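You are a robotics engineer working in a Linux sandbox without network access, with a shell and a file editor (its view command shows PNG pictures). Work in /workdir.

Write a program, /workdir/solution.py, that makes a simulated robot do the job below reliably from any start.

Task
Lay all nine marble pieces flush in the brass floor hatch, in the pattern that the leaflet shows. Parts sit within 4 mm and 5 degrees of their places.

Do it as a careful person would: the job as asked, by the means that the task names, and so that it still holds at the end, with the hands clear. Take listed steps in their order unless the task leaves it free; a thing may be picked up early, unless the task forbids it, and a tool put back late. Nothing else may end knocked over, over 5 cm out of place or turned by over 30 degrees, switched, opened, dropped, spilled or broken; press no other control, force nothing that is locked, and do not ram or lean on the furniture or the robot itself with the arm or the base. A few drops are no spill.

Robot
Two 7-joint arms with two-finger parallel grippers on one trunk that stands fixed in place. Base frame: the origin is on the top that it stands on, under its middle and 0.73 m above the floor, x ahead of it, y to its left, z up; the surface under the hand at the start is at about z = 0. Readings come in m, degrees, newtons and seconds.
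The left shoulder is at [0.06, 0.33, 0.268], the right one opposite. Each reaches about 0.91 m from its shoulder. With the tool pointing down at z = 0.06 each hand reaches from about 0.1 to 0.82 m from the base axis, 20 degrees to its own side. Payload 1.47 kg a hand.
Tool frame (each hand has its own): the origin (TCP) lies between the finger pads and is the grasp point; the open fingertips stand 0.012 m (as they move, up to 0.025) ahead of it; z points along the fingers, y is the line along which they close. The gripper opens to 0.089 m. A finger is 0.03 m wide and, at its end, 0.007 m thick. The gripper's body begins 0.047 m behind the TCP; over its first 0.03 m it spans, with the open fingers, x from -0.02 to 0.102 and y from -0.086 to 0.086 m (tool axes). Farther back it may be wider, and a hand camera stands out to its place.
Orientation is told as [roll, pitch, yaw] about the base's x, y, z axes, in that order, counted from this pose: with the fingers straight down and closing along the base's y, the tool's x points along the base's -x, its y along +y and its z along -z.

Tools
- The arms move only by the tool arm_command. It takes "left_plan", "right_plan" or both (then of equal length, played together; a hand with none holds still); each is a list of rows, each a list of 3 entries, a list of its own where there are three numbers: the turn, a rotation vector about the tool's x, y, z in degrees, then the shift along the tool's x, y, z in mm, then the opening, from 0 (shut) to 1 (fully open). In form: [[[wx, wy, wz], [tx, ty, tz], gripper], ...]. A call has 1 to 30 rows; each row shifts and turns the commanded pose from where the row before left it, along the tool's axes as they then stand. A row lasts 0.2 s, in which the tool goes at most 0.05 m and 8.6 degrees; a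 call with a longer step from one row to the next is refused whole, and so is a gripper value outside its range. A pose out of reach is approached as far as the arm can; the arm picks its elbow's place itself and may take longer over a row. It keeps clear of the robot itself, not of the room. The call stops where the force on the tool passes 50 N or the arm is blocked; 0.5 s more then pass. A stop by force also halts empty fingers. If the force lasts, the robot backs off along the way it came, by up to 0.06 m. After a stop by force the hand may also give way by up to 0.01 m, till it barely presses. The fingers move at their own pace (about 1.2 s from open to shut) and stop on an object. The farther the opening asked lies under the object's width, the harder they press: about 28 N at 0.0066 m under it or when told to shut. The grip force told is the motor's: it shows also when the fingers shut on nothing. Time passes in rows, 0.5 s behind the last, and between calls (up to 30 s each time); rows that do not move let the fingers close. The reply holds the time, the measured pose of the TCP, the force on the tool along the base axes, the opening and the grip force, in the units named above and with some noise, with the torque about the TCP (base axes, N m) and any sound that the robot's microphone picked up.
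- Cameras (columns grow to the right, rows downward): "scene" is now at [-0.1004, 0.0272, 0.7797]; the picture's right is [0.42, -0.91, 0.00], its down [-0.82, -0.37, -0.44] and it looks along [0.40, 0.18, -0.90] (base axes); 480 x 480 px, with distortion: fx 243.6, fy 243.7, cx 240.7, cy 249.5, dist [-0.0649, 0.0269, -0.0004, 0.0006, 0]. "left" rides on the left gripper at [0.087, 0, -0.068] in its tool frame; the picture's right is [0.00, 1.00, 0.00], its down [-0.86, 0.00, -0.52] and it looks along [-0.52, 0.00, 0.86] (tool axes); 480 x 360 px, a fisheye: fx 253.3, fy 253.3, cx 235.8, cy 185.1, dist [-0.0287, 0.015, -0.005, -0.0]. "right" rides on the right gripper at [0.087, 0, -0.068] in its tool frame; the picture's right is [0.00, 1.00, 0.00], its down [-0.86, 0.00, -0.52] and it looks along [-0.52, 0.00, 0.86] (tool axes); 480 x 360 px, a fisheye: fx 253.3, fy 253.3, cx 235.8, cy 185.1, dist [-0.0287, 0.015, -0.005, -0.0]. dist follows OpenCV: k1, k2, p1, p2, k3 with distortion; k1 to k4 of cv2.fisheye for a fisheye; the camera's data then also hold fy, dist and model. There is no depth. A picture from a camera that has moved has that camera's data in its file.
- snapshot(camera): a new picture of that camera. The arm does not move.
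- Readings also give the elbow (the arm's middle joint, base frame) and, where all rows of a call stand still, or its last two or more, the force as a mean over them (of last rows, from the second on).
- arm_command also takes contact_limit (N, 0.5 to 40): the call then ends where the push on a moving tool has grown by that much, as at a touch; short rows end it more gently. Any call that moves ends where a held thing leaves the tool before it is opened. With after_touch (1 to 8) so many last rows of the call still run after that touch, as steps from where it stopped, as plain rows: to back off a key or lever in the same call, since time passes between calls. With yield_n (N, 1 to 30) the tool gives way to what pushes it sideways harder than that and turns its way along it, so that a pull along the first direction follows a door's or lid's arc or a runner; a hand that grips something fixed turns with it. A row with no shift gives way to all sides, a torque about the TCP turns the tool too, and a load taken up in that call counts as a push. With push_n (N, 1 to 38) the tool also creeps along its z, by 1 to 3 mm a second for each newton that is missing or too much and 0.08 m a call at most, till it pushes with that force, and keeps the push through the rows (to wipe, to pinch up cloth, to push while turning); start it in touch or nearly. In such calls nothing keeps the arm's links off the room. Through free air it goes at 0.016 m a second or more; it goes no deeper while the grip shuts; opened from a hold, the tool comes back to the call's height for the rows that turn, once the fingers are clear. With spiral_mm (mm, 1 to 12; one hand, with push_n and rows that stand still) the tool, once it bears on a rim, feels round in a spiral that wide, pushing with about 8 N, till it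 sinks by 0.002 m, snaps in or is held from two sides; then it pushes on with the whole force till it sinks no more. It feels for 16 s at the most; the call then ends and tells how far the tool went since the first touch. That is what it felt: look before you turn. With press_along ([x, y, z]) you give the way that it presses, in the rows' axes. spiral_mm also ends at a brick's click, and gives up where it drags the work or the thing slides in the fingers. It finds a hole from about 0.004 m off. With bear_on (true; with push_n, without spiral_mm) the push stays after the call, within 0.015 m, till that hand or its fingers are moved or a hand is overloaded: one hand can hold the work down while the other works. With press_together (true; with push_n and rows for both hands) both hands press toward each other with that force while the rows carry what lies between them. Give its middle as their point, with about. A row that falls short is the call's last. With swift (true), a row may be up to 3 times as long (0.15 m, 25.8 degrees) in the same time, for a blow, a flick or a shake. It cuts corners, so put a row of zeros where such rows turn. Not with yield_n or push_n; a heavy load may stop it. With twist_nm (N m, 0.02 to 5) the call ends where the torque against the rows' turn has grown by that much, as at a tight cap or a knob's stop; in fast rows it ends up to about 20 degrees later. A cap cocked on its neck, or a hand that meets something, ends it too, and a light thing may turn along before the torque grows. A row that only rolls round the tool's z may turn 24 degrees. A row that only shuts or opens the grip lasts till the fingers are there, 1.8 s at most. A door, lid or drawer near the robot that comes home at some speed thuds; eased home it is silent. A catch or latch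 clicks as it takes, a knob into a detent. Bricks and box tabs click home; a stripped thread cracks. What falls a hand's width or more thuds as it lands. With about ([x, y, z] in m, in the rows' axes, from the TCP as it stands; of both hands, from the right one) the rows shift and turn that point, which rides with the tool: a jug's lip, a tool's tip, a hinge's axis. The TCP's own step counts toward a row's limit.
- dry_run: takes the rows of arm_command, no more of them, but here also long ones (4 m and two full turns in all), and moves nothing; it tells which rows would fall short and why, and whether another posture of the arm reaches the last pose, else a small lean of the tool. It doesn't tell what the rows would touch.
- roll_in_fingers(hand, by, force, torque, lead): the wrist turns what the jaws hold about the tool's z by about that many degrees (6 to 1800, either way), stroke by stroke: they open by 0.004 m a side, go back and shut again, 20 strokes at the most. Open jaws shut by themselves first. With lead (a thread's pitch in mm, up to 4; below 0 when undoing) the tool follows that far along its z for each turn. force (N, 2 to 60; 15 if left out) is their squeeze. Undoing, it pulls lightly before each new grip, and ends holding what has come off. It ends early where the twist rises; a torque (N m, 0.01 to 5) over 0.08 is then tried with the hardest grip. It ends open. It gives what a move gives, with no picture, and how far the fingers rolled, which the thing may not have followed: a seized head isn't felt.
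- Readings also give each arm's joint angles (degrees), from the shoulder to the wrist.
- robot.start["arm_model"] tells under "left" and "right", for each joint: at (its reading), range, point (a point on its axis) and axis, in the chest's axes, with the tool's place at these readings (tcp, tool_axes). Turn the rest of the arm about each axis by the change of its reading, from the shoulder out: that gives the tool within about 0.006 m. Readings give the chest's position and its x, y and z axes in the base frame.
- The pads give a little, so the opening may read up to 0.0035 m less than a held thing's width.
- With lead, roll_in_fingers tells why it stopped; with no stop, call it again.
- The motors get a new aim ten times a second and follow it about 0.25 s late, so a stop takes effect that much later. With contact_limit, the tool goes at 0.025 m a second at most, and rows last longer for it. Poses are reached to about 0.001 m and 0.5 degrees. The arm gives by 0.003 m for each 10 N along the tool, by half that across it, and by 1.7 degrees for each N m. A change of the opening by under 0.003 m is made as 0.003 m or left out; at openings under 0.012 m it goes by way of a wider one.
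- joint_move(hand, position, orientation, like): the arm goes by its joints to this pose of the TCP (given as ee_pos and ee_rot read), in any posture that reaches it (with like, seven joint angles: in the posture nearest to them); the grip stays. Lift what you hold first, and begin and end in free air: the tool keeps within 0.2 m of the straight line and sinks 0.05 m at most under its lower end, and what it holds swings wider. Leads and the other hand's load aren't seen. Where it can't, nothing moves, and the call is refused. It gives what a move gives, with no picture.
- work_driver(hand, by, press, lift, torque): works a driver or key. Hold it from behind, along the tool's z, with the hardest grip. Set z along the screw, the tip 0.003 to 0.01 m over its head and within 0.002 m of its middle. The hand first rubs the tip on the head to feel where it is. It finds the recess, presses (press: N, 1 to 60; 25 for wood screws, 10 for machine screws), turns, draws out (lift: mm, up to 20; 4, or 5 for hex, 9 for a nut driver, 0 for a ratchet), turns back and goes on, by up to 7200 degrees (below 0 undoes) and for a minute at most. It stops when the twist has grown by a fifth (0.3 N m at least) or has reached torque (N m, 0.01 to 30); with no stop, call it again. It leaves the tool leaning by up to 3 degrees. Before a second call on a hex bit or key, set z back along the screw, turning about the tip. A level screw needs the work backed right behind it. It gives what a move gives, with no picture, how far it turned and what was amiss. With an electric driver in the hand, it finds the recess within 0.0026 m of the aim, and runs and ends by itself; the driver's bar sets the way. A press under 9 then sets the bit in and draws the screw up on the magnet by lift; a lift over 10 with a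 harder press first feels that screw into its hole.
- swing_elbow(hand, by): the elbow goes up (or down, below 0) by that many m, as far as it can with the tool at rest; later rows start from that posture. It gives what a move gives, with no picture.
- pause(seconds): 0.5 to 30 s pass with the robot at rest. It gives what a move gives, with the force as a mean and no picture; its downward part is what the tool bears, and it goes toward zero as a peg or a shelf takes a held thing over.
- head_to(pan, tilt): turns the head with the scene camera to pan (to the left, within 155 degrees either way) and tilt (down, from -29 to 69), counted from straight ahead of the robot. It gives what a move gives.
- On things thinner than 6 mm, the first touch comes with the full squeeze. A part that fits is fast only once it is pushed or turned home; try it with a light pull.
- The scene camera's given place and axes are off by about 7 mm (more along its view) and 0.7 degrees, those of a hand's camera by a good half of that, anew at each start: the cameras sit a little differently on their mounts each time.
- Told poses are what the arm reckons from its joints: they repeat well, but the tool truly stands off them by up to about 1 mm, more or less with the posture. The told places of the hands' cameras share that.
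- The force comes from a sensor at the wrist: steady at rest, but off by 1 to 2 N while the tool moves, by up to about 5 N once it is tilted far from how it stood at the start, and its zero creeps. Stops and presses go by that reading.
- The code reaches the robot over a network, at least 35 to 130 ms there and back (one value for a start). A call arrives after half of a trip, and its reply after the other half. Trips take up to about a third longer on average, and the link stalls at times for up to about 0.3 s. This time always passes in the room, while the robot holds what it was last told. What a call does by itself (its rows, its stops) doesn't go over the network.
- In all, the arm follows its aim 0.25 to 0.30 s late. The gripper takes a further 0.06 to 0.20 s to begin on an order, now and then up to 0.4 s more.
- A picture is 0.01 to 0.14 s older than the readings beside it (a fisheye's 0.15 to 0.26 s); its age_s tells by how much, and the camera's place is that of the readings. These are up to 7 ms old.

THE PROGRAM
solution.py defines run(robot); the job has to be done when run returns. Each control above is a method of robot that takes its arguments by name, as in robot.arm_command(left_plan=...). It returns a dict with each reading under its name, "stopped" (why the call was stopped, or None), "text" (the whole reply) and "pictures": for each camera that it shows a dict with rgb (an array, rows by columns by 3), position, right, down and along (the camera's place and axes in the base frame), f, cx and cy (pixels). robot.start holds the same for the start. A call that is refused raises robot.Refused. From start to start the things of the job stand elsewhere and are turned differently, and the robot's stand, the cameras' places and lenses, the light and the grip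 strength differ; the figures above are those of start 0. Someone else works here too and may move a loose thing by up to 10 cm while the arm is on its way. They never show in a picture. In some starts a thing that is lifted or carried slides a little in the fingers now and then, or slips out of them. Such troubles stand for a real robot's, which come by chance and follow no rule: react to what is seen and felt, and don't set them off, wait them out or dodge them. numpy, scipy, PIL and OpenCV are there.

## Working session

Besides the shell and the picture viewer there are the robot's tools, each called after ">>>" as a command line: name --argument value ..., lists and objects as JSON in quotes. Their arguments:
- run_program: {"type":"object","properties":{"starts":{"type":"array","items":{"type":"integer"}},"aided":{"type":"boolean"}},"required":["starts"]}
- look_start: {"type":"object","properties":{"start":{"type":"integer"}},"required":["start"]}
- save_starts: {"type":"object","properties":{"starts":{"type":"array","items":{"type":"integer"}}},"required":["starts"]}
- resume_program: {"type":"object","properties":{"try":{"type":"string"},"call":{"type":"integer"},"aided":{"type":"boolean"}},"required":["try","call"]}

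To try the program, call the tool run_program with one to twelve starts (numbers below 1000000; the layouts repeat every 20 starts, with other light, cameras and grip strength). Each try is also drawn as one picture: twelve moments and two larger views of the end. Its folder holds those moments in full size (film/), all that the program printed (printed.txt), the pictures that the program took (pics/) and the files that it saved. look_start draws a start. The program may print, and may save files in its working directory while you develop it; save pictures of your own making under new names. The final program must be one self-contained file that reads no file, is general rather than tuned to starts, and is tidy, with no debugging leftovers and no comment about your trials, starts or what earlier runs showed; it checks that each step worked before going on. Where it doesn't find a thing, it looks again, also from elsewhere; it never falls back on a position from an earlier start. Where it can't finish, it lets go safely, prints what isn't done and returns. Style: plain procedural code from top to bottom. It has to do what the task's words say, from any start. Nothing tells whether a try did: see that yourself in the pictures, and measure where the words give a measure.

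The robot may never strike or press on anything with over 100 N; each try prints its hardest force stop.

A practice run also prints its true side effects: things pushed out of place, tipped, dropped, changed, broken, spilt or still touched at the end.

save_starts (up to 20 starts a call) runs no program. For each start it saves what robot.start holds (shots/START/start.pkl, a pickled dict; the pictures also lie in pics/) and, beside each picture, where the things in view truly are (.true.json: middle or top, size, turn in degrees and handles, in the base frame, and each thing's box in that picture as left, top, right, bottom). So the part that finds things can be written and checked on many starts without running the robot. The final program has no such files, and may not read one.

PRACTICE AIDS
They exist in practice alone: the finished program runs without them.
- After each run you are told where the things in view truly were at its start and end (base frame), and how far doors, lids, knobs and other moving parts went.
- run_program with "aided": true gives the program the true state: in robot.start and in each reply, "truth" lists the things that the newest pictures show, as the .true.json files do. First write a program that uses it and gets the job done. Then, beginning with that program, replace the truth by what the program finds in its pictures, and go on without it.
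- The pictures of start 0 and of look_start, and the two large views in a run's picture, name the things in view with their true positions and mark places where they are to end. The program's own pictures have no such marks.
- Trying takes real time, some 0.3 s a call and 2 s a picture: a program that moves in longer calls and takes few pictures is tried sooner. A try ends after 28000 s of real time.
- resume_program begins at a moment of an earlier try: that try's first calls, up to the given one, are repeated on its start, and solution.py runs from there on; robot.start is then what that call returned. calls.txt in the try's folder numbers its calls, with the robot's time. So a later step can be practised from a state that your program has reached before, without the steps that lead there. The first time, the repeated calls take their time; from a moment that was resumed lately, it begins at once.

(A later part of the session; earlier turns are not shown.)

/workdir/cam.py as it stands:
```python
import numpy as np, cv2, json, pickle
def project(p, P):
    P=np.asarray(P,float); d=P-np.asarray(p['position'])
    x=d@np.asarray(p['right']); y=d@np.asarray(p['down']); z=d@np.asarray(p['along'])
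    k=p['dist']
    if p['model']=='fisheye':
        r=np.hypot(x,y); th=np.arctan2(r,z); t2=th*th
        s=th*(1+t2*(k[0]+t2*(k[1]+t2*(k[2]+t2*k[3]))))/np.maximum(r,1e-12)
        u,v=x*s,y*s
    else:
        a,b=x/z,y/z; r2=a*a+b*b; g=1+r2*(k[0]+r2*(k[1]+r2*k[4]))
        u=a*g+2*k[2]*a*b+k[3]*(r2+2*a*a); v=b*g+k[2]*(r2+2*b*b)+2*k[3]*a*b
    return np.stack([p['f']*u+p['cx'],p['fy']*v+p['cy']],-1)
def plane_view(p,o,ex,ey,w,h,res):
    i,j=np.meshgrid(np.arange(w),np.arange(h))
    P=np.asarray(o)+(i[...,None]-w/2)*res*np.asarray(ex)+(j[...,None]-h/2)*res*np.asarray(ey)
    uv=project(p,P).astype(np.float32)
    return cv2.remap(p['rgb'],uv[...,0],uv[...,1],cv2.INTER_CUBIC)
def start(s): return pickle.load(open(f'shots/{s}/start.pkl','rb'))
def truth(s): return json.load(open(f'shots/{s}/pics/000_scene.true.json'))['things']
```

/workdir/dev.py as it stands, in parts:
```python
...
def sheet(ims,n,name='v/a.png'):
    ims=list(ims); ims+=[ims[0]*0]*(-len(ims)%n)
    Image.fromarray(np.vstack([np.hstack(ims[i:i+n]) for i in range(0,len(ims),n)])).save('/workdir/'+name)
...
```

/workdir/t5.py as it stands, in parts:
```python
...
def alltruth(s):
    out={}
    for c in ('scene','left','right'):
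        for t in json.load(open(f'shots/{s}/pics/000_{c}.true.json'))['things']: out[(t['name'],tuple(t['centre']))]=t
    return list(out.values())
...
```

View /workdir/v/a.png

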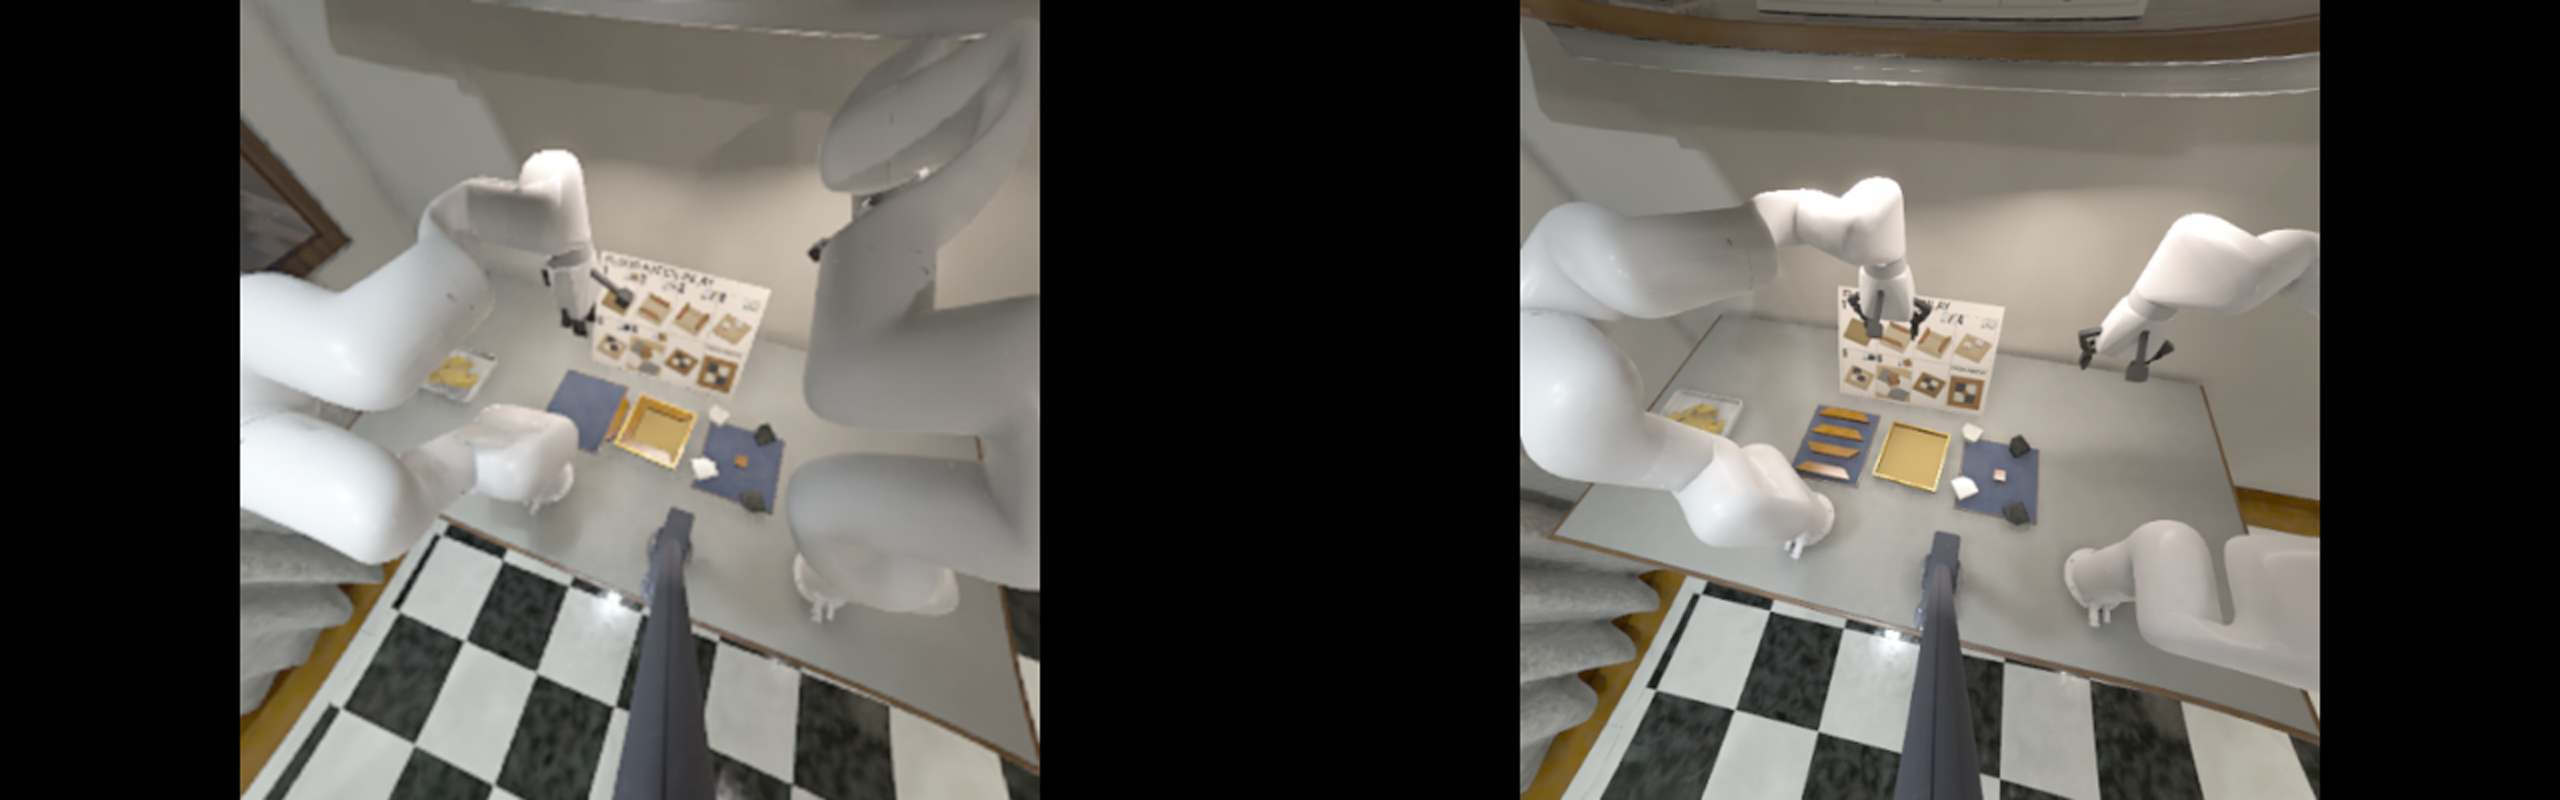

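```bash
cd /workdir; python3 - <<'E'
from t5 import *
ims=[]
for s in range(20):
    st=cam.start(s); tr=alltruth(s); L=[t for t in tr if t['name']=='leaflet'][0]
    print(s,'L',st['left_ee_pos'],st['left_ee_rot'],np.round(st['left_joint angles']).astype(int).tolist(),'R',st['right_ee_pos'],st['right_ee_rot'],np.round(st['right_joint angles']).astype(int).tolist(),L['centre'][:2])
    ims.append(cv2.resize((255*(st['pictures']['scene']['rgb']/255.)**0.7).astype(np.uint8),(384,384),interpolation=cv2.INTER_AREA))
print([j['range'] for j in st['arm_model']['left']['joints']] if 'joints' in st['arm_model']['left'] else st['arm_model']['left'])
sheet(ims,5)
E
```

```text
0 L [0.1763, 0.7135, 0.2488] [0.0, 0.0, 0.1] [-72, -14, -1, 128, 0, 66, 107] R [0.4513, -0.103, 0.2695] [0.0, 0.0, 0.0] [30, -5, 0, 115, 0, 69, -150] [0.553, 0.169]
1 L [0.3572, 0.1607, 0.3296] [0.1, -0.1, -0.1] [62, -30, -24, 125, -12, 83, -138] R [0.4159, -0.2032, 0.2426] [0.0, 0.0, 0.0] [80, -32, -52, 132, -26, 71, -138] [0.568, 0.114]
2 L [0.4654, 0.2623, 0.241] [0.0, -0.1, 0.0] [85, -33, -64, 126, -31, 72, -145] R [0.4144, -0.2064, 0.266] [0.0, -0.1, 0.0] [79, -33, -49, 129, -25, 75, -138] [0.573, 0.221]
3 L [0.4083, 0.2177, 0.2732] [0.0, 0.0, 0.1] [37, -23, -17, 131, -7, 71, -156] R [0.4425, -0.1341, 0.2858] [0.0, 0.0, 0.0] [54, -10, -25, 118, -5, 72, -149] [0.579, 0.173]
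4 L [0.3797, 0.2637, 0.3056] [-0.1, 0.1, 0.0] [79, -50, -45, 130, -33, 90, -134] R [0.3822, -0.0853, 0.331] [0.0, 0.0, 0.0] [46, -15, -7, 115, -2, 79, -141] [0.603, 0.173]
5 L [0.3832, 0.0796, 0.3285] [0.0, 0.0, 0.0] [40, -14, -2, 115, 0, 79, -142] R [0.4373, -0.2865, 0.2502] [0.1, 0.0, 0.0] [72, -35, -54, 130, -29, 74, -148] [0.588, 0.083]
6 L [0.3627, 0.1481, 0.3135] [0.0, 0.0, 0.0] [62, -28, -24, 126, -11, 79, -138] R [0.3683, -0.1322, 0.329] [0.0, 0.0, 0.0] [62, -24, -23, 122, -10, 81, -138] [0.597, 0.128]
7 L [0.3404, 0.193, 0.346] [0.0, 0.0, 0.0] [52, -34, -18, 127, -10, 86, -143] R [0.4253, -0.1817, 0.2677] [0.0, -0.1, 0.1] [82, -27, -51, 126, -22, 73, -139] [0.569, 0.115]
8 L [0.4218, 0.1906, 0.2934] [-0.1, -0.1, 0.1] [39, -18, -15, 124, -5, 74, -154] R [0.4199, -0.262, 0.2855] [0.0, 0.0, 0.0] [87, -48, -54, 126, -37, 87, -134] [0.522, 0.165]
9 L [0.3791, 0.0968, 0.3107] [0.0, 0.0, 0.0] [44, -16, -7, 120, -2, 76, -142] R [0.5038, -0.3157, 0.2395] [0.0, 0.0, 0.0] [86, -26, -74, 120, -27, 70, -157] [0.552, 0.052]
10 L [0.4248, 0.1841, 0.2715] [0.0, -0.1, 0.0] [39, -17, -15, 126, -5, 70, -154] R [0.441, -0.1393, 0.261] [-0.1, 0.0, 0.0] [66, -12, -36, 122, -8, 68, -147] [0.578, 0.232]
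11 L [0.3704, 0.1272, 0.3273] [0.0, 0.0, 0.0] [61, -23, -23, 121, -9, 80, -138] R [0.4403, -0.142, 0.259] [0.0, 0.0, 0.0] [84, -16, -52, 122, -14, 69, -142] [0.59, 0.226]
12 L [0.4099, 0.215, 0.2555] [0.0, 0.0, 0.0] [37, -22, -17, 133, -6, 68, -156] R [0.3623, -0.1481, 0.343] [0.0, 0.0, 0.0] [59, -27, -22, 121, -10, 84, -139] [0.602, 0.169]
13 L [0.5738, 0.0644, 0.2609] [0.0, 0.0, 0.0] [0, 24, 35, 85, -14, 76, -144] R [0.4063, -0.4451, 0.2803] [0.0, 0.0, 0.0] [-64, -29, 37, 129, 18, 75, 145] [0.596, 0.067]
14 L [0.3758, 0.11, 0.3095] [0.0, -0.2, -0.1] [60, -20, -21, 122, -8, 77, -138] R [0.348, -0.1796, 0.3474] [0.0, 0.0, 0.0] [62, -34, -24, 124, -13, 87, -138] [0.59, 0.199]
15 L [0.2919, 0.6565, 0.29] [-0.1, 0.0, 0.0] [-35, -16, -18, 122, -5, 73, 130] R [0.3841, -0.0768, 0.3043] [0.1, 0.0, 0.0] [42, -13, -4, 118, -1, 75, -141] [0.598, 0.21]
16 L [0.4605, 0.0449, 0.2653] [0.0, 0.0, 0.0] [28, 3, 8, 107, 0, 70, -144] R [0.3726, -0.331, 0.2971] [0.0, 0.0, -0.4] [62, -50, -42, 133, -31, 88, -147] [0.585, 0.011]
17 L [0.3617, 0.1484, 0.3432] [0.1, 0.0, 0.0] [62, -27, -23, 121, -10, 84, -138] R [0.3434, -0.189, 0.3406] [0.0, 0.0, 0.0] [62, -36, -25, 127, -14, 86, -138] [0.566, 0.129]
18 L [0.3791, 0.0974, 0.2978] [0.0, 0.0, 0.0] [44, -16, -7, 122, -2, 74, -142] R [0.3599, -0.1559, 0.3414] [0.1, 0.0, 0.0] [59, -28, -22, 123, -10, 84, -140] [0.598, 0.1]
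19 L [0.3389, 0.196, 0.3421] [0.0, 0.0, 0.0] [52, -35, -19, 128, -11, 86, -143] R [0.3516, -0.1727, 0.3463] [0.0, 0.0, 0.0] [62, -32, -25, 124, -13, 86, -138] [0.568, 0.193]
{'at': [52.03, -35.2, -18.6, 127.71, -10.64, 86.12, -142.64], 'range': [[-175.0, 175.0], [-116.0, 118.0], [-175.0, 175.0], [-3.0, 181.0], [-175.0, 175.0], [-95.0, 178.0], [-175.0, 175.0]], 'point': [[0.06, 0.33, 0.0], [0.06, 0.33, 0.0], [-0.0439, 0.4632, 0.2395], [-0.0057, 0.4414, 0.2681], [0.2786, 0.2421, 0.321], [0.2786, 0.2421, 0.321], [0.339, 0.196, 0.224]], 'axis': [[0.0, 0.0, -1.0], [0.7884, 0.6152, 0.0], [0.3546, -0.4545, -0.8171], [0.5869, 0.7885, -0.1839], [-0.7927, 0.6058, 0.0677], [0.6072, 0.7946, 0.0003], [-0.0001, -0.0003, 1.0]], 'slides': [False, False, False, False, False, False, False], 'tcp': [0.339, 0.1961, 0.0742], 'tool_axes': [[-1.0, 0.0005, -0.0001], [0.0005, 1.0, 0.0003], [0.0001, 0.0003, -1.0]]}
```

View /workdir/v/a.png

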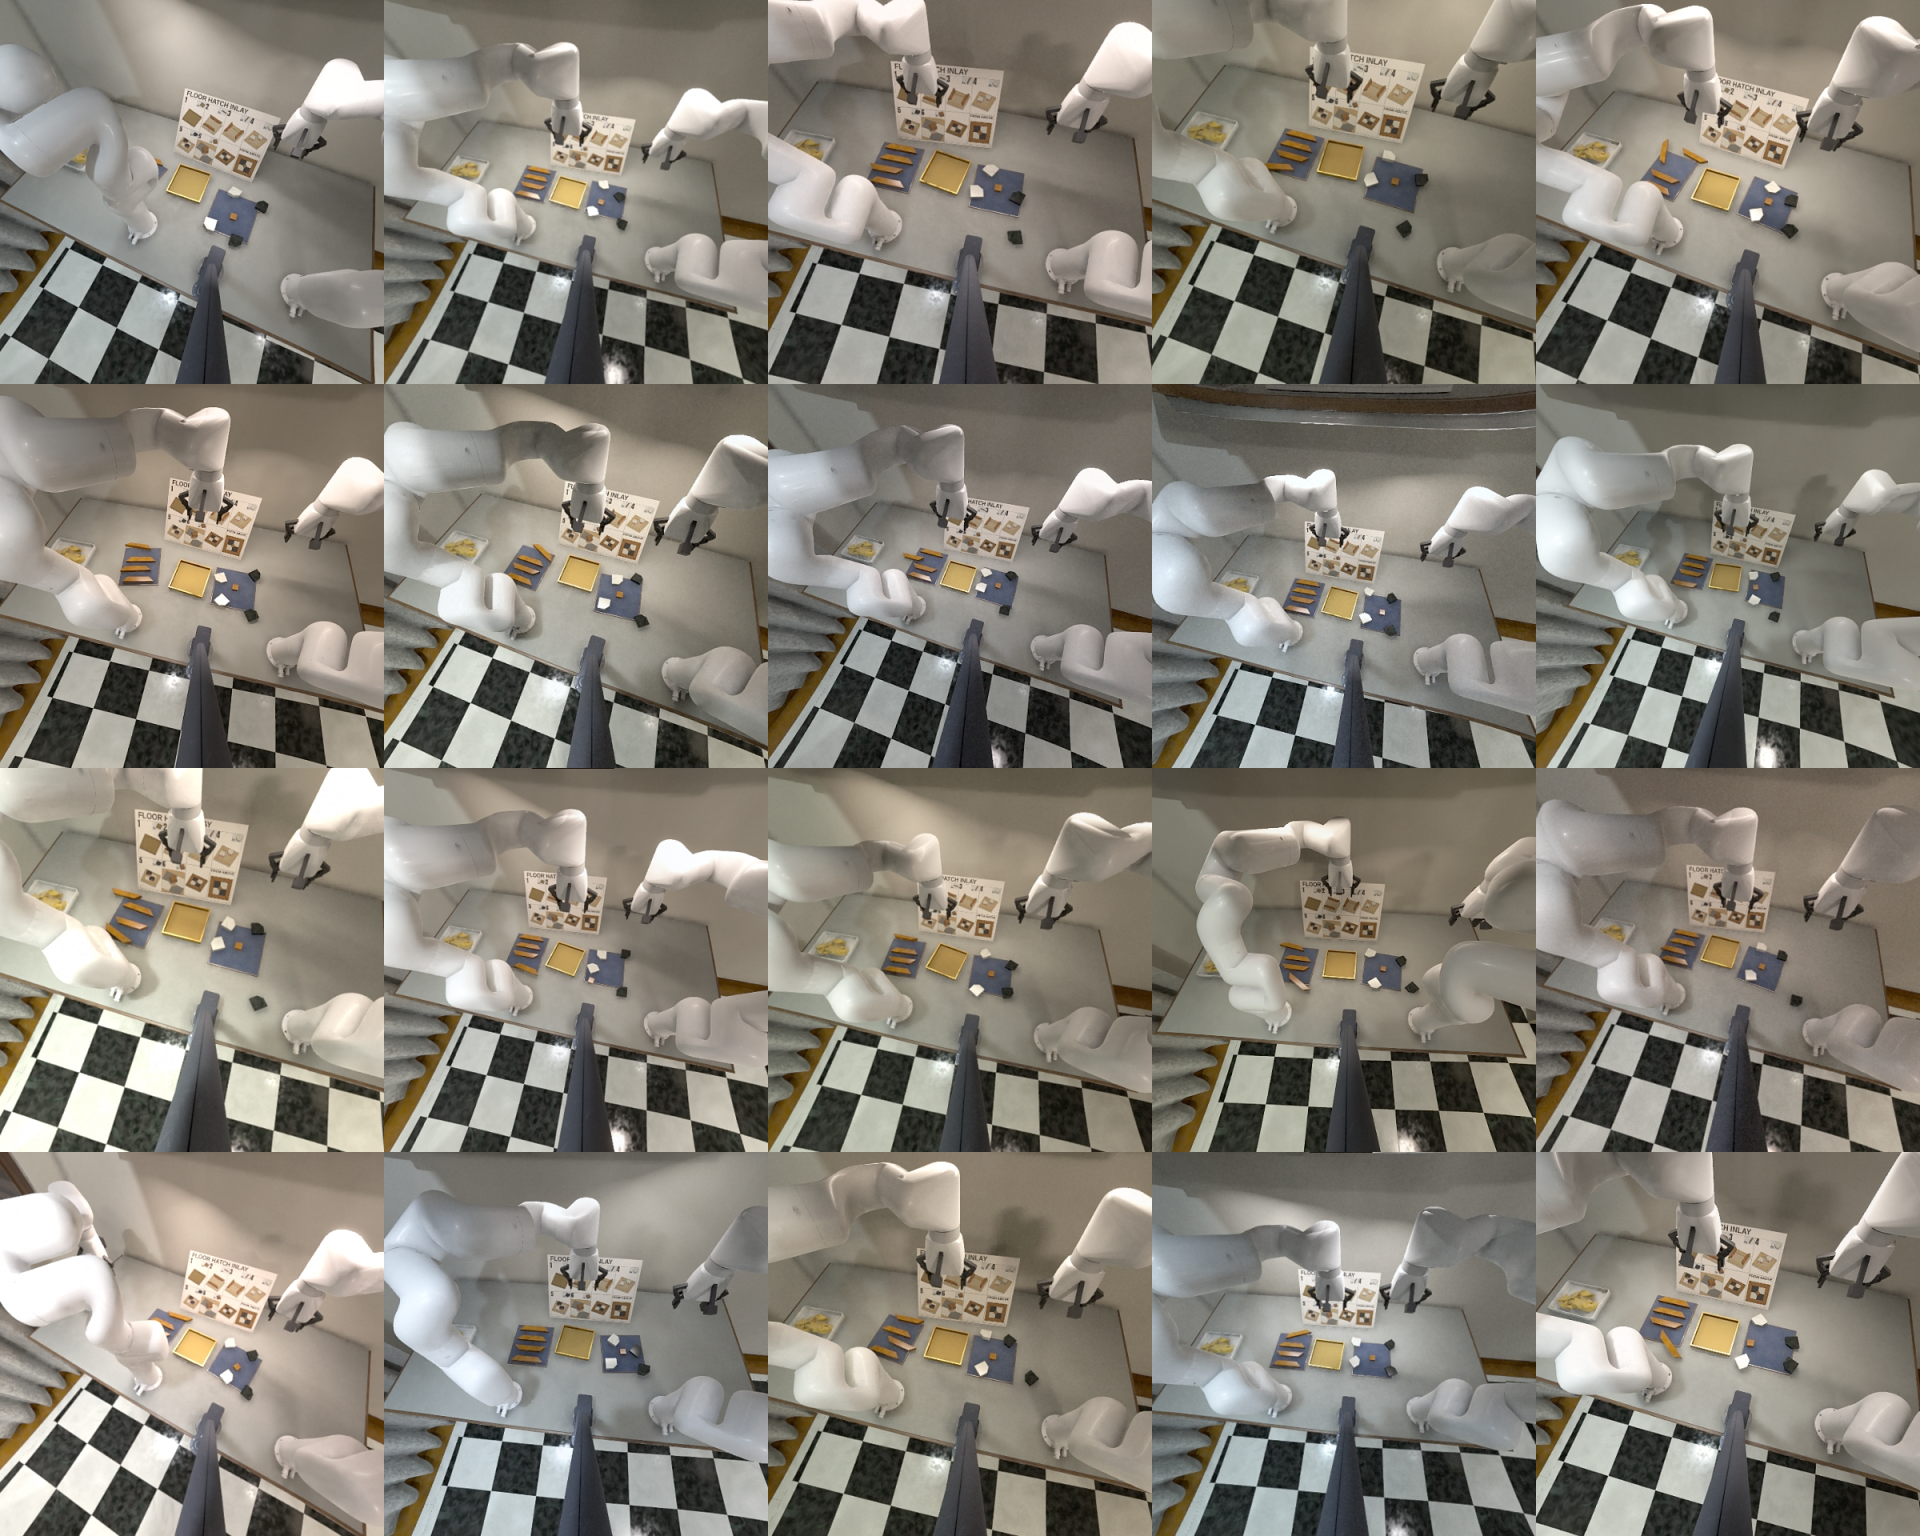

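```bash
cd /workdir && wc -l src/*.py && cat src/a_geom.py src/d_move.py
```

```text
   94 src/a_geom.py
  226 src/b_fit.py
  171 src/c_find.py
  239 src/d_move.py
  141 src/e_survey.py
  393 src/f_handle.py
   88 src/g_job.py
 1352 total
"""Lays the nine marble pieces in the brass floor hatch, in the leaflet's order and pattern.

Lengths are in metres, angles in degrees, poses are 4 x 4 matrices in the base frame.
"""
import cv2
import numpy as np
from scipy.spatial.transform import Rotation

MM = 0.001
THICK = 16 * MM
RIM_TOP = 22 * MM
RIM_OUTER = 81 * MM
RIM_INNER = 76 * MM
WALL = 75.3 * MM
STRIP = MM * np.array([[-74.3, -12.2], [74.3, -12.2], [49.9, 12.2], [-49.9, 12.2]])
TILE = MM * np.array([[24.7, 24.7], [-24.7, 24.7], [-24.7, -6.0], [-6.0, -24.7], [24.7, -24.7]])
SQUARE = np.array([[1.0, 1.0], [-1.0, 1.0], [-1.0, -1.0], [1.0, -1.0]])
OUTLINE = {"strip": STRIP, "white": TILE, "black": TILE, "diamond": 13.1 * MM * SQUARE}
# The leaflet is a tent; this is its printed side, from the middle of its foot.
LEAFLET = np.array([[0.0, 0.21, 0.0], [0.0, -0.21, 0.0], [0.135, -0.21, 0.265], [0.135, 0.21, 0.265]])


# ---------------------------------------------------------------- poses and outlines

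def pose(x=0.0, y=0.0, z=0.0, yaw=0.0, pitch=0.0, roll=0.0):
    T = np.eye(4)
    T[:3, :3] = Rotation.from_euler("xyz", [roll, pitch, yaw], degrees=True).as_matrix()
    T[:3, 3] = x, y, z
    return T


def nudge(step):
    """The pose of a shift (first three numbers) and a rotation vector in radians (last three)."""
    T = np.eye(4)
    T[:3, :3] = Rotation.from_rotvec(step[3:]).as_matrix()
    T[:3, 3] = step[:3]
    return T


def step_of(T):
    return np.concatenate([T[:3, 3], Rotation.from_matrix(T[:3, :3]).as_rotvec()])


def inverse(T):
    return np.linalg.inv(T)


def apply(T, points):
    return points @ T[:3, :3].T + T[:3, 3]


def unit(v):
    return v / np.maximum(np.linalg.norm(v, axis=-1, keepdims=True), 1e-12)


def wrap(angle, period=360):
    return (angle + period / 2) % period - period / 2


def yaw_of(T):
    return np.degrees(np.arctan2(T[1, 0], T[0, 0]))


def tilt_of(T):
    return np.degrees(np.arccos(min(1.0, abs(T[2, 2]))))


def apart(a, b):
    """The distance between two poses, seen from above."""
    return np.hypot(*(a - b)[:2, 3])


def at_height(outline, z):
    return np.column_stack([outline, np.full(len(outline), z)])


def corners(kind):
    return np.vstack([at_height(OUTLINE[kind], z) for z in (THICK / 2, -THICK / 2)])


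def side_normals(outline):
    along = unit(np.roll(outline, -1, 0) - outline)
    return np.column_stack([along[:, 1], -along[:, 0]])


def along_outline(outline, spacing, margin=0.0):
    """Evenly spaced points on a closed outline, each with the number of its side."""
    points, sides = [], []
    for i, (a, b) in enumerate(zip(outline, np.roll(outline, -1, 0))):
        length = np.linalg.norm(b - a)
        count = max(3, int(length / spacing))
        points.append(a + np.linspace(margin, length - margin, count)[:, None] * (b - a) / length)
        sides += [i] * count
    return np.vstack(points), np.array(sides)


# ---------------------------------------------------------------- moving the hands

SIDE = {"left": 1, "right": -1}
OTHER = {"left": "right", "right": "left"}
SHOULDER = {hand: np.array([0.06, 0.33 * side, 0.268]) for hand, side in SIDE.items()}
DOWN = np.diag([-1.0, 1.0, -1.0, 1.0])
FULL_OPENING = 89 * MM
BRASS_REDNESS = 1.13

# What the program knows: the last reading and the busy hand; each hand's opening, its camera's mount and how red
# brass looks to it; the poses of the hatch and the leaflet; the loose pieces and the filled places;
# finds that a closer look did not bear out, and tool poses that failed.
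known = {}


def reading(hand, name):
    return known["reading"][hand + "_" + name]


def wrench(hand):
    return np.concatenate([reading(hand, "wrist_force"), reading(hand, "wrist_torque")])


def tool_pose(hand):
    roll, pitch, yaw = reading(hand, "ee_rot")
    return pose(*reading(hand, "ee_pos"), yaw, pitch, roll) @ DOWN


def upright(x, y, z, heading, lean=0.0):
    """A tool pose pointing down; with lean the camera's side rises."""
    return pose(x, y, z, heading, lean) @ DOWN


def heading_of(tool):
    return yaw_of(tool @ DOWN)


def raised(T, by):
    return pose(z=by) @ T


def raised_to(T, height):
    return raised(T, max(0.0, height - T[2, 3]))


def backed_off(tool, by):
    return tool @ pose(z=-by)


def mismatch(a, b):
    """How far two poses are apart, with a turn counted at an arm of 0.1 m."""
    step = step_of(inverse(a) @ b)
    return np.linalg.norm(step[:3]) + 0.1 * np.linalg.norm(step[3:])


def bearing(hand, tool):
    x, y = tool[:2, 3] - SHOULDER[hand][:2]
    return np.degrees(np.arctan2(y, x))


def wrist_angle(hand, tool):
    """Where the wrist stands in its one turn of travel, from 0 to 360."""
    return (heading_of(tool) - bearing(hand, tool)) % 360


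def interpolate(hand, waypoints, step=40 * MM, turn_step=8.0):
    """Poses from the tool through the waypoints, turning the way round that the wrist allows."""
    path = [tool_pose(hand)]
    wrist = 180 + SIDE[hand] * reading(hand, "joint angles")[6]
    wrist += wrap(wrist_angle(hand, path[0]) - wrist)
    for goal in waypoints:
        start = path[-1]
        turn = wrap(heading_of(goal) - heading_of(start))
        wrist += turn - wrap(bearing(hand, goal) - bearing(hand, start))
        detour = 360 * (int(wrist < -12) - int(wrist > 372)) * (mismatch(start, goal) > 40 * MM)
        turn, wrist = turn + detour, wrist + detour
        lean = step_of(inverse(pose(yaw=turn) @ start) @ goal) * [0, 0, 0, 1, 1, 1]
        distance = np.linalg.norm(goal[:3, 3] - start[:3, 3])
        count = int(np.ceil(max(distance / step, (abs(turn) + np.degrees(np.linalg.norm(lean))) / turn_step) - 1e-6))
        for share in np.arange(1, count + 1) / max(count, 1):
            T = pose(yaw=turn * share) @ start @ nudge(lean * share)
            T[:3, 3] = start[:3, 3] + share * (goal[:3, 3] - start[:3, 3])
            path.append(T)
    return path


def rows_of(path, opening):
    steps = [step_of(inverse(a) @ b) for a, b in zip(path, path[1:])]
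    grip = float(np.clip(opening / FULL_OPENING, 0, 1))
    return [[np.degrees(s[3:]).tolist(), (s[:3] / MM).tolist(), grip] for s in steps]


def move(robot, hand, waypoints, step=40 * MM, settle=0, **limits):
    """Moves through the waypoints and rests for settle rows. Tells whether the hand got there unhindered."""
    path = interpolate(hand, waypoints, step)
    path += [path[-1]] * settle
    for first in range(0, len(path) - 1, 30):
        part = path[first:first + 31]
        known["reading"] = robot.arm_command(**{hand + "_plan": rows_of(part, known["opening"][hand])}, **limits)
        if known["reading"]["stopped"] or mismatch(part[-1], tool_pose(hand)) > 12 * MM:
            return False
    return True


def creep(robot, hand, waypoints, force=3.0, step=1.5 * MM):
    """Moves slowly and stops at a touch. Tells whether nothing was touched."""
    return move(robot, hand, waypoints, step, contact_limit=force)


def set_opening(robot, hand, opening):
    known["opening"][hand] = opening
    move(robot, hand, [], settle=1)


def in_reach(robot, hand, waypoints):
    path = interpolate(hand, waypoints, 80 * MM, 30.0)
    if len(path) > 31:
        path = interpolate(hand, waypoints, 300 * MM, 90.0)
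    if len(path) < 2:
        return True
    try:
        return "fall short" not in robot.dry_run(**{hand + "_plan": rows_of(path, known["opening"][hand])})["text"]
    except robot.Refused:
        return False


def look(robot, hand):
    picture = robot.snapshot(camera=hand)["pictures"][hand]
    view = make_view(picture, known["mount"][hand], tool_pose(hand), reading(hand, "gripper_width"))
    return dict(view, brass=known["brass"][hand])


def look_from_head(robot):
    return dict(make_view(robot.snapshot(camera="scene")["pictures"]["scene"]), brass=BRASS_REDNESS)


def park(robot, hand):
    """Takes the hand up and out to its own side, with the elbow upright."""
    side = SIDE[hand]
    rest = upright(0.22, 0.58 * side, 0.34, 180 + 30 * side)
    if mismatch(tool_pose(hand), rest) < 10 * MM:
        return
    move(robot, hand, [raised_to(tool_pose(hand), 0.33)])
    like = [-side * bearing(hand, rest), -35, 0, 135, 0, 80, side * (wrist_angle(hand, rest) - 180)]
    try:
        known["reading"] = robot.joint_move(hand=hand, position=rest[:3, 3].tolist(),
                                            orientation=[0, 0, float(heading_of(rest))], like=[float(a) for a in like])
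    except robot.Refused:
        move(robot, hand, [upright(0.33, 0.33 * side, 0.34, 90 * side), rest])


def take_turn(robot, hand):
    """Makes room for this hand, and brings it forward if it is parked."""
    park(robot, OTHER[hand])
    known["busy"] = hand
    _, y, z = tool_pose(hand)[:3, 3]
    if SIDE[hand] * y > 0.55 and z > 0.3:
        move(robot, hand, [upright(0.32, 0.3 * SIDE[hand], 0.3, 90 * SIDE[hand])])


# ---------------------------------------------------------------- keeping clear

def lattice(xs, ys, zs, spacing):
    return box(*(np.linspace(a, b, 2 + int(abs(b - a) / spacing)) for a, b in (xs, ys, zs)))


# The gripper's knuckles, its camera and the wrist, as points in the tool frame.
HAND_BODY = np.vstack([lattice((-0.02, 0.02), (-0.086, 0.086), (-0.047, -0.11), 0.03),
                       lattice((0.02, 0.105), (-0.04, 0.04), (-0.047, -0.12), 0.03),
                       lattice((-0.045, 0.045), (-0.05, 0.05), (-0.11, -0.3), 0.05)])
CARRY_HEIGHT = 0.078


def distance_to(points, outline, T, bottom, top):
    """How far the points keep from a prism on the outline; below 0 where one is inside."""
    local = apply(inverse(T), points)
    normals = side_normals(outline)
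    beside = (local[:, :2] @ normals.T - (outline * normals).sum(1)).max(1)
    return np.maximum(beside, np.maximum(bottom - local[:, 2], local[:, 2] - top)).min()


def room_by_leaflet(points):
    section = np.array([[0.0, 0.0], [0.193, 0.0], LEAFLET[2, ::2]])
    return distance_to(points, section, known["leaflet"] @ pose(roll=90), -0.21, 0.21)


def room_by_robot(hand, points):
    """How far the points keep from the arm's own foot, from the other arm and from the head's post."""
    columns = np.array([SHOULDER[hand][:2], SHOULDER[OTHER[hand]][:2], [0.0, 0.0]])
    return (np.linalg.norm(points[:, None, :2] - columns, axis=2) - [0.066, 0.1, 0.05]).min()


def room_by_pieces(points, pieces):
    """How far the points keep from the pieces (kind, pose) and from the hatch's walls."""
    wall = np.array([[RIM_OUTER, RIM_OUTER], [WALL, RIM_OUTER], [WALL, -RIM_OUTER], [RIM_OUTER, -RIM_OUTER]])
    room = [distance_to(points, wall, known["hatch"] @ pose(yaw=yaw), -RIM_TOP, 0.0) for yaw in (0, 90, 180, 270)]
    return min(room + [distance_to(points, OUTLINE[kind], T, -THICK / 2, THICK / 2) for kind, T in pieces])


def room_in_reach(hand, tool):
    """How far the wrist keeps from the arm's folded and stretched limits."""
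    wrist = tool[:3, 3] - 0.247 * tool[:3, 2] - SHOULDER[hand]
    span = np.hypot(np.hypot(*wrist[:2]) - 0.076, wrist[2])
    return min(span - 0.095, 0.645 - span)


def awkwardness(hand, tool):
    """Small for a tool pose with room to spare, more as it gets tight, infinite where it can't be."""
    body = apply(tool, HAND_BODY)
    leaflet, reach, columns = room_by_leaflet(body), room_in_reach(hand, tool), room_by_robot(hand, body)
    floor = body[:, 2].min() - 33 * MM
    if leaflet < 5 * MM or reach < 0 or columns < 0 or floor < 0:
        return np.inf
    wrist = abs(wrist_angle(hand, tool) - 180)
    shortfalls = [1 - leaflet / 0.06, 1 - reach / 0.04, 1 - columns / 0.04, 1 - floor / 0.025, (wrist - 155) / 40]
    return sum(max(0.0, s) for s in shortfalls) + np.hypot(*(tool[:3, 3] - SHOULDER[hand])[:2])


def travel(robot, hand, goal, height=CARRY_HEIGHT, load=np.zeros((0, 3)), onward=()):
    """Goes to the goal by the first route, at that height or more, that is clear and in reach.

    The load is what the hand holds, as points in the tool frame; the onward poses have to be in reach too.
    """
    start, body = tool_pose(hand), np.vstack([HAND_BODY, load])
    ends = min(room_by_leaflet(apply(T, body)) for T in (start, goal))
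    middle = (start[:3, 3] + goal[:3, 3]) / 2
    spots = [(0.3, start[1, 3]), (0.26, middle[1]), (0.27, 0.05), (0.3, middle[1])]
    for level in (height, max(height, 0.15), 0.3):
        up, over = (raised_to(T, level) for T in (start, goal))
        routes = [[up, over, goal]]
        routes += [[up] + [upright(*spot, up[2, 3], heading_of(T)) for T in (start, goal)] + [over, goal] for spot in spots]
        clear = [route for route in routes if min(room_by_leaflet(apply(T, body)) for T in interpolate(hand, route))
                 > min(25 * MM, ends - 2 * MM)]
        for route in clear[:1] + clear[1:][-1:]:
            if in_reach(robot, hand, route + list(onward)):
                return move(robot, hand, route, settle=1)
    return False
```

```bash
cd /workdir && cat src/e_survey.py src/g_job.py
```

```text
# ---------------------------------------------------------------- getting to know the table

# The leaflet's steps: the kind of piece and its places in the hatch's frame.
STEPS = [("strip", [pose(62.5 * MM, 0, -THICK / 2, 90), pose(-62.5 * MM, 0, -THICK / 2, -90)]),
         ("strip", [pose(0, 62.5 * MM, -THICK / 2, 180), pose(0, -62.5 * MM, -THICK / 2, 0)]),
         ("white", [pose(25 * MM, -25 * MM, -THICK / 2, -90), pose(-25 * MM, 25 * MM, -THICK / 2, 90)]),
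         ("black", [pose(25 * MM, 25 * MM, -THICK / 2, 0), pose(-25 * MM, -25 * MM, -THICK / 2, 180)]),
         ("diamond", [pose(0, 0, -THICK / 2, 45)])]
PLACES = [(step, kind, T) for step, (kind, poses) in enumerate(STEPS) for T in poses]
HATCH_DOUBT = [1.5 * MM, 1.5 * MM, 0.7 * MM, 0.1, 0.1, 0.5]


def in_hatch(T):
    """The base frame's pose of a pose in the hatch's frame."""
    return level_pose(known["hatch"], RIM_TOP) @ T


def laid_pieces(but=None):
    return [(PLACES[place][1], in_hatch(PLACES[place][2])) for place in known["laid"] if place != but]


def missing(kind):
    """How many pieces of the kind are neither laid nor known to lie somewhere."""
    return sum(k == kind for _, k, _ in PLACES) - sum(k == kind for k, _ in laid_pieces() + known["loose"])


def spot_hatch(robot):
    """Finds the hatch and the leaflet with the head camera, turning the head if need be."""
    for pan, tilt in ((20, 62), (40, 55), (0, 55), (-25, 55), (15, 40)):
        known["reading"] = robot.head_to(pan=pan, tilt=tilt)
        view = look_from_head(robot)
        hatch, leaflet = find_hatch(view), find_leaflet(view)
        if hatch is not None:
            known["hatch"] = hatch
            known["leaflet"] = pose(hatch[0, 3] + 0.15, hatch[1, 3]) if leaflet is None else leaflet
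            if leaflet is not None:
                break
    return known["hatch"] is not None


def follow_hatch(view):
    """Measures the hatch anew, searching the whole view if it has been moved. Tells whether it was seen."""
    T, support = fit([view], EDGES["hatch"], known["hatch"], HATCH_DOUBT)
    if support < 0.6:
        guess = find_hatch(view)
        if guess is None:
            return False
        guess = guess @ pose(yaw=90 * round(wrap(yaw_of(known["hatch"]) - yaw_of(guess)) / 90))
        T, support = fit([view], EDGES["hatch"], guess, [4 * MM, 4 * MM, 3 * MM, 0.1, 0.1, 2])
    if support > 0.5:
        known["hatch"] = level_pose(T, T[2, 3])
    return support > 0.5


def measure_leaflet(views):
    guesses = [known["leaflet"] @ pose(x, y) for x in np.arange(-0.06, 0.061, 0.015) for y in (-0.03, 0, 0.03)]
    T, support = max((fit(views, EDGES["leaflet"], guess, [8 * MM, 10 * MM, 0, 0, 0, 3]) for guess in guesses),
                     key=support_of)
    if support > 0.55:
        known["leaflet"] = T


def calibrate(robot, hand):
    """Measures the hand camera's mount on the hatch. Tells whether the views then agree."""
    take_turn(robot, hand)
    known["mount"][hand], views = np.eye(4), []
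    for heading, height in ((45, 0.2), (0, 0.1), (90, 0.09), (135, 0.15)):
        x, y, _ = known["hatch"][:3, 3]
        if travel(robot, hand, upright(x, y, height, SIDE[hand] * heading), height):
            views.append(look(robot, hand))
            if len(views) == 1 and not follow_hatch(views[0]):
                return False
    result = fit_mount(views, level_pose(known["hatch"], RIM_TOP))
    if result is None:
        return False
    mount, hatch = result
    views = [dict(view, pose=view["pose"] @ mount) for view in views]
    known["mount"][hand], known["hatch"] = mount, level_pose(hatch, RIM_TOP)
    measure_leaflet(views)
    floor = shade(views[0], "white", in_hatch(pose(z=-THICK / 2)))
    known["brass"][hand] = BRASS_REDNESS if floor is None else floor[0] / floor[1]
    fits = [fit([view], EDGES["hatch"], hatch, HATCH_DOUBT)[0] for view in views]
    return max(apart(T, hatch) for T in fits) < 1.5 * MM


def around(T, radius=0.16):
    return T[:2, 3] + np.array([[-radius], [radius]])


def false_finds():
    """The finds that a closer look has twice not borne out."""
    return [(kind, T) for i, (kind, T) in enumerate(known["doubted"])
            if any(k == kind and apart(T, other) < 15 * MM for k, other in known["doubted"][:i])]


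def note_pieces(views, area=WORKSPACE):
    """Adds the missing pieces that the views show to the loose ones."""
    for kind in OUTLINE:
        if missing(kind) > 0:
            found = find_pieces(views, kind, missing(kind), laid_pieces() + known["loose"] + false_finds(), area)
            known["loose"] += [(kind, T) for T in found]


def look_from(robot, hand, stations):
    """Views from those of the stations that the hand can get to."""
    take_turn(robot, hand)
    known["opening"][hand] = FULL_OPENING
    return [look(robot, hand) for station in stations if travel(robot, hand, station, min(0.2, station[2, 3]))]


def survey(robot, hand, shift=0.0):
    """Looks over the hand's side of the table from three places."""
    side = SIDE[hand]
    stations = [upright(x + shift, known["hatch"][1, 3] + side * (out - 2 * shift), 0.26, side * 90, 20)
                for x, out in ((0.33, 0.17), (0.27, 0.3), (0.33, 0.43))]
    note_pieces(look_from(robot, hand, stations))


def look_around(robot, hand, T):
    """Looks at the table round a pose from two sides."""
    x, y = np.clip(T[0, 3], 0.24, known["leaflet"][0, 3] - 0.06), T[1, 3]
    stations = [upright(x, y, 0.17, SIDE[hand] * heading) for heading in (135, 45)]
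    note_pieces(look_from(robot, hand, stations), around(T))


def search(robot, kind):
    """Looks for the missing pieces of a kind from more and more places, beginning under the busy hand."""
    busy = known["busy"]
    for T in (tool_pose(busy), known["hatch"]):
        if missing(kind) > 0:
            look_around(robot, busy, T)
    for shift in (0.0, 0.05, -0.05):
        for hand in (known["busy"], OTHER[known["busy"]]):
            if missing(kind) > 0:
                survey(robot, hand, shift)
    if missing(kind) > 0:
        known["doubted"] = []
        park(robot, known["busy"])
        note_pieces([look_from_head(robot)])


# ---------------------------------------------------------------- the job

def get_ready(robot):
    """Finds the hatch, sets up both hand cameras and looks for the pieces. Tells whether the hatch was found."""
    for hand in SIDE:
        park(robot, hand)
    if not spot_hatch(robot):
        return False
    for hand in ("right", "left"):
        for _ in range(3):
            if calibrate(robot, hand):
                break
            park(robot, hand)
            spot_hatch(robot)
        survey(robot, hand)
    return True


def empty_places():
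    return [place for place in range(len(PLACES)) if place not in known["laid"]]


def carry_out(robot, index, hand, grasp, place):
    kind, T = known["loose"][index]
    take_turn(robot, hand)
    known["opening"][hand] = WIDTH[kind] + JAW_PLAY
    if not travel(robot, hand, viewpoint(hand, T @ grasp, 0), 0.11, onward=[T @ grasp]):
        known["failed"].append((hand, T @ grasp))
        park(robot, hand)
        return
    held = pick(robot, hand, index, grasp)
    if held is None:
        known["failed"].append((hand, T @ grasp))
    elif place is None:
        set_aside(robot, hand, kind, held)
    else:
        lay(robot, hand, kind, held, place)


def advance(robot):
    """One try at the leaflet's earliest unfinished step. Pieces that lie in the hatch's way come first."""
    step, kind, _ = PLACES[empty_places()[0]]
    places = [place for place in empty_places() if PLACES[place][0] == step]
    if missing(kind) > 0:
        search(robot, kind)
    astray = [i for i, (k, T) in enumerate(known["loose"]) if gap_between(footprint(k, T), hatch_footprint()) < -3 * MM]
    for index in astray:
        for place in empty_places():
            if lies_at(*known["loose"][index], place) and known["pressed"].count(place) < 2:
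                known["pressed"].append(place)
                hand, _ = hover_over(robot, known["loose"].pop(index)[1])
                if hand is not None:
                    make_flush(robot, hand, place)
                return
    wanted = astray or [i for i, (k, _) in enumerate(known["loose"]) if k == kind]
    plan = best_plan(wanted, places)
    if plan is not None:
        carry_out(robot, *plan)
    elif wanted:
        drag_clear(robot, wanted[0])


def inspect(robot):
    """Looks at the hatch from two sides and takes places that show the wrong colour for empty again."""
    hand = known["busy"]
    x, y, _ = known["hatch"][:3, 3]
    views = look_from(robot, hand, [upright(x, y, 0.13, SIDE[hand] * heading) for heading in (135, 90, 45)])
    if any(follow_hatch(view) for view in views[::-1]):
        known["laid"] = [place for place, (kind, T) in zip(known["laid"], laid_pieces())
                         if any(has_colour(view, kind, T) for view in views)]


def run(robot):
    known.update(reading=robot.start, busy="left", hatch=None, leaflet=None,
                 loose=[], laid=[], doubted=[], failed=[], pressed=[],
                 opening={hand: FULL_OPENING for hand in SIDE}, mount={hand: np.eye(4) for hand in SIDE},
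                 brass={hand: BRASS_REDNESS for hand in SIDE})
    if get_ready(robot):
        for _ in range(24):
            advance(robot)
            if not empty_places():
                inspect(robot)
            if not empty_places():
                break
    for hand in SIDE:
        park(robot, hand)
```

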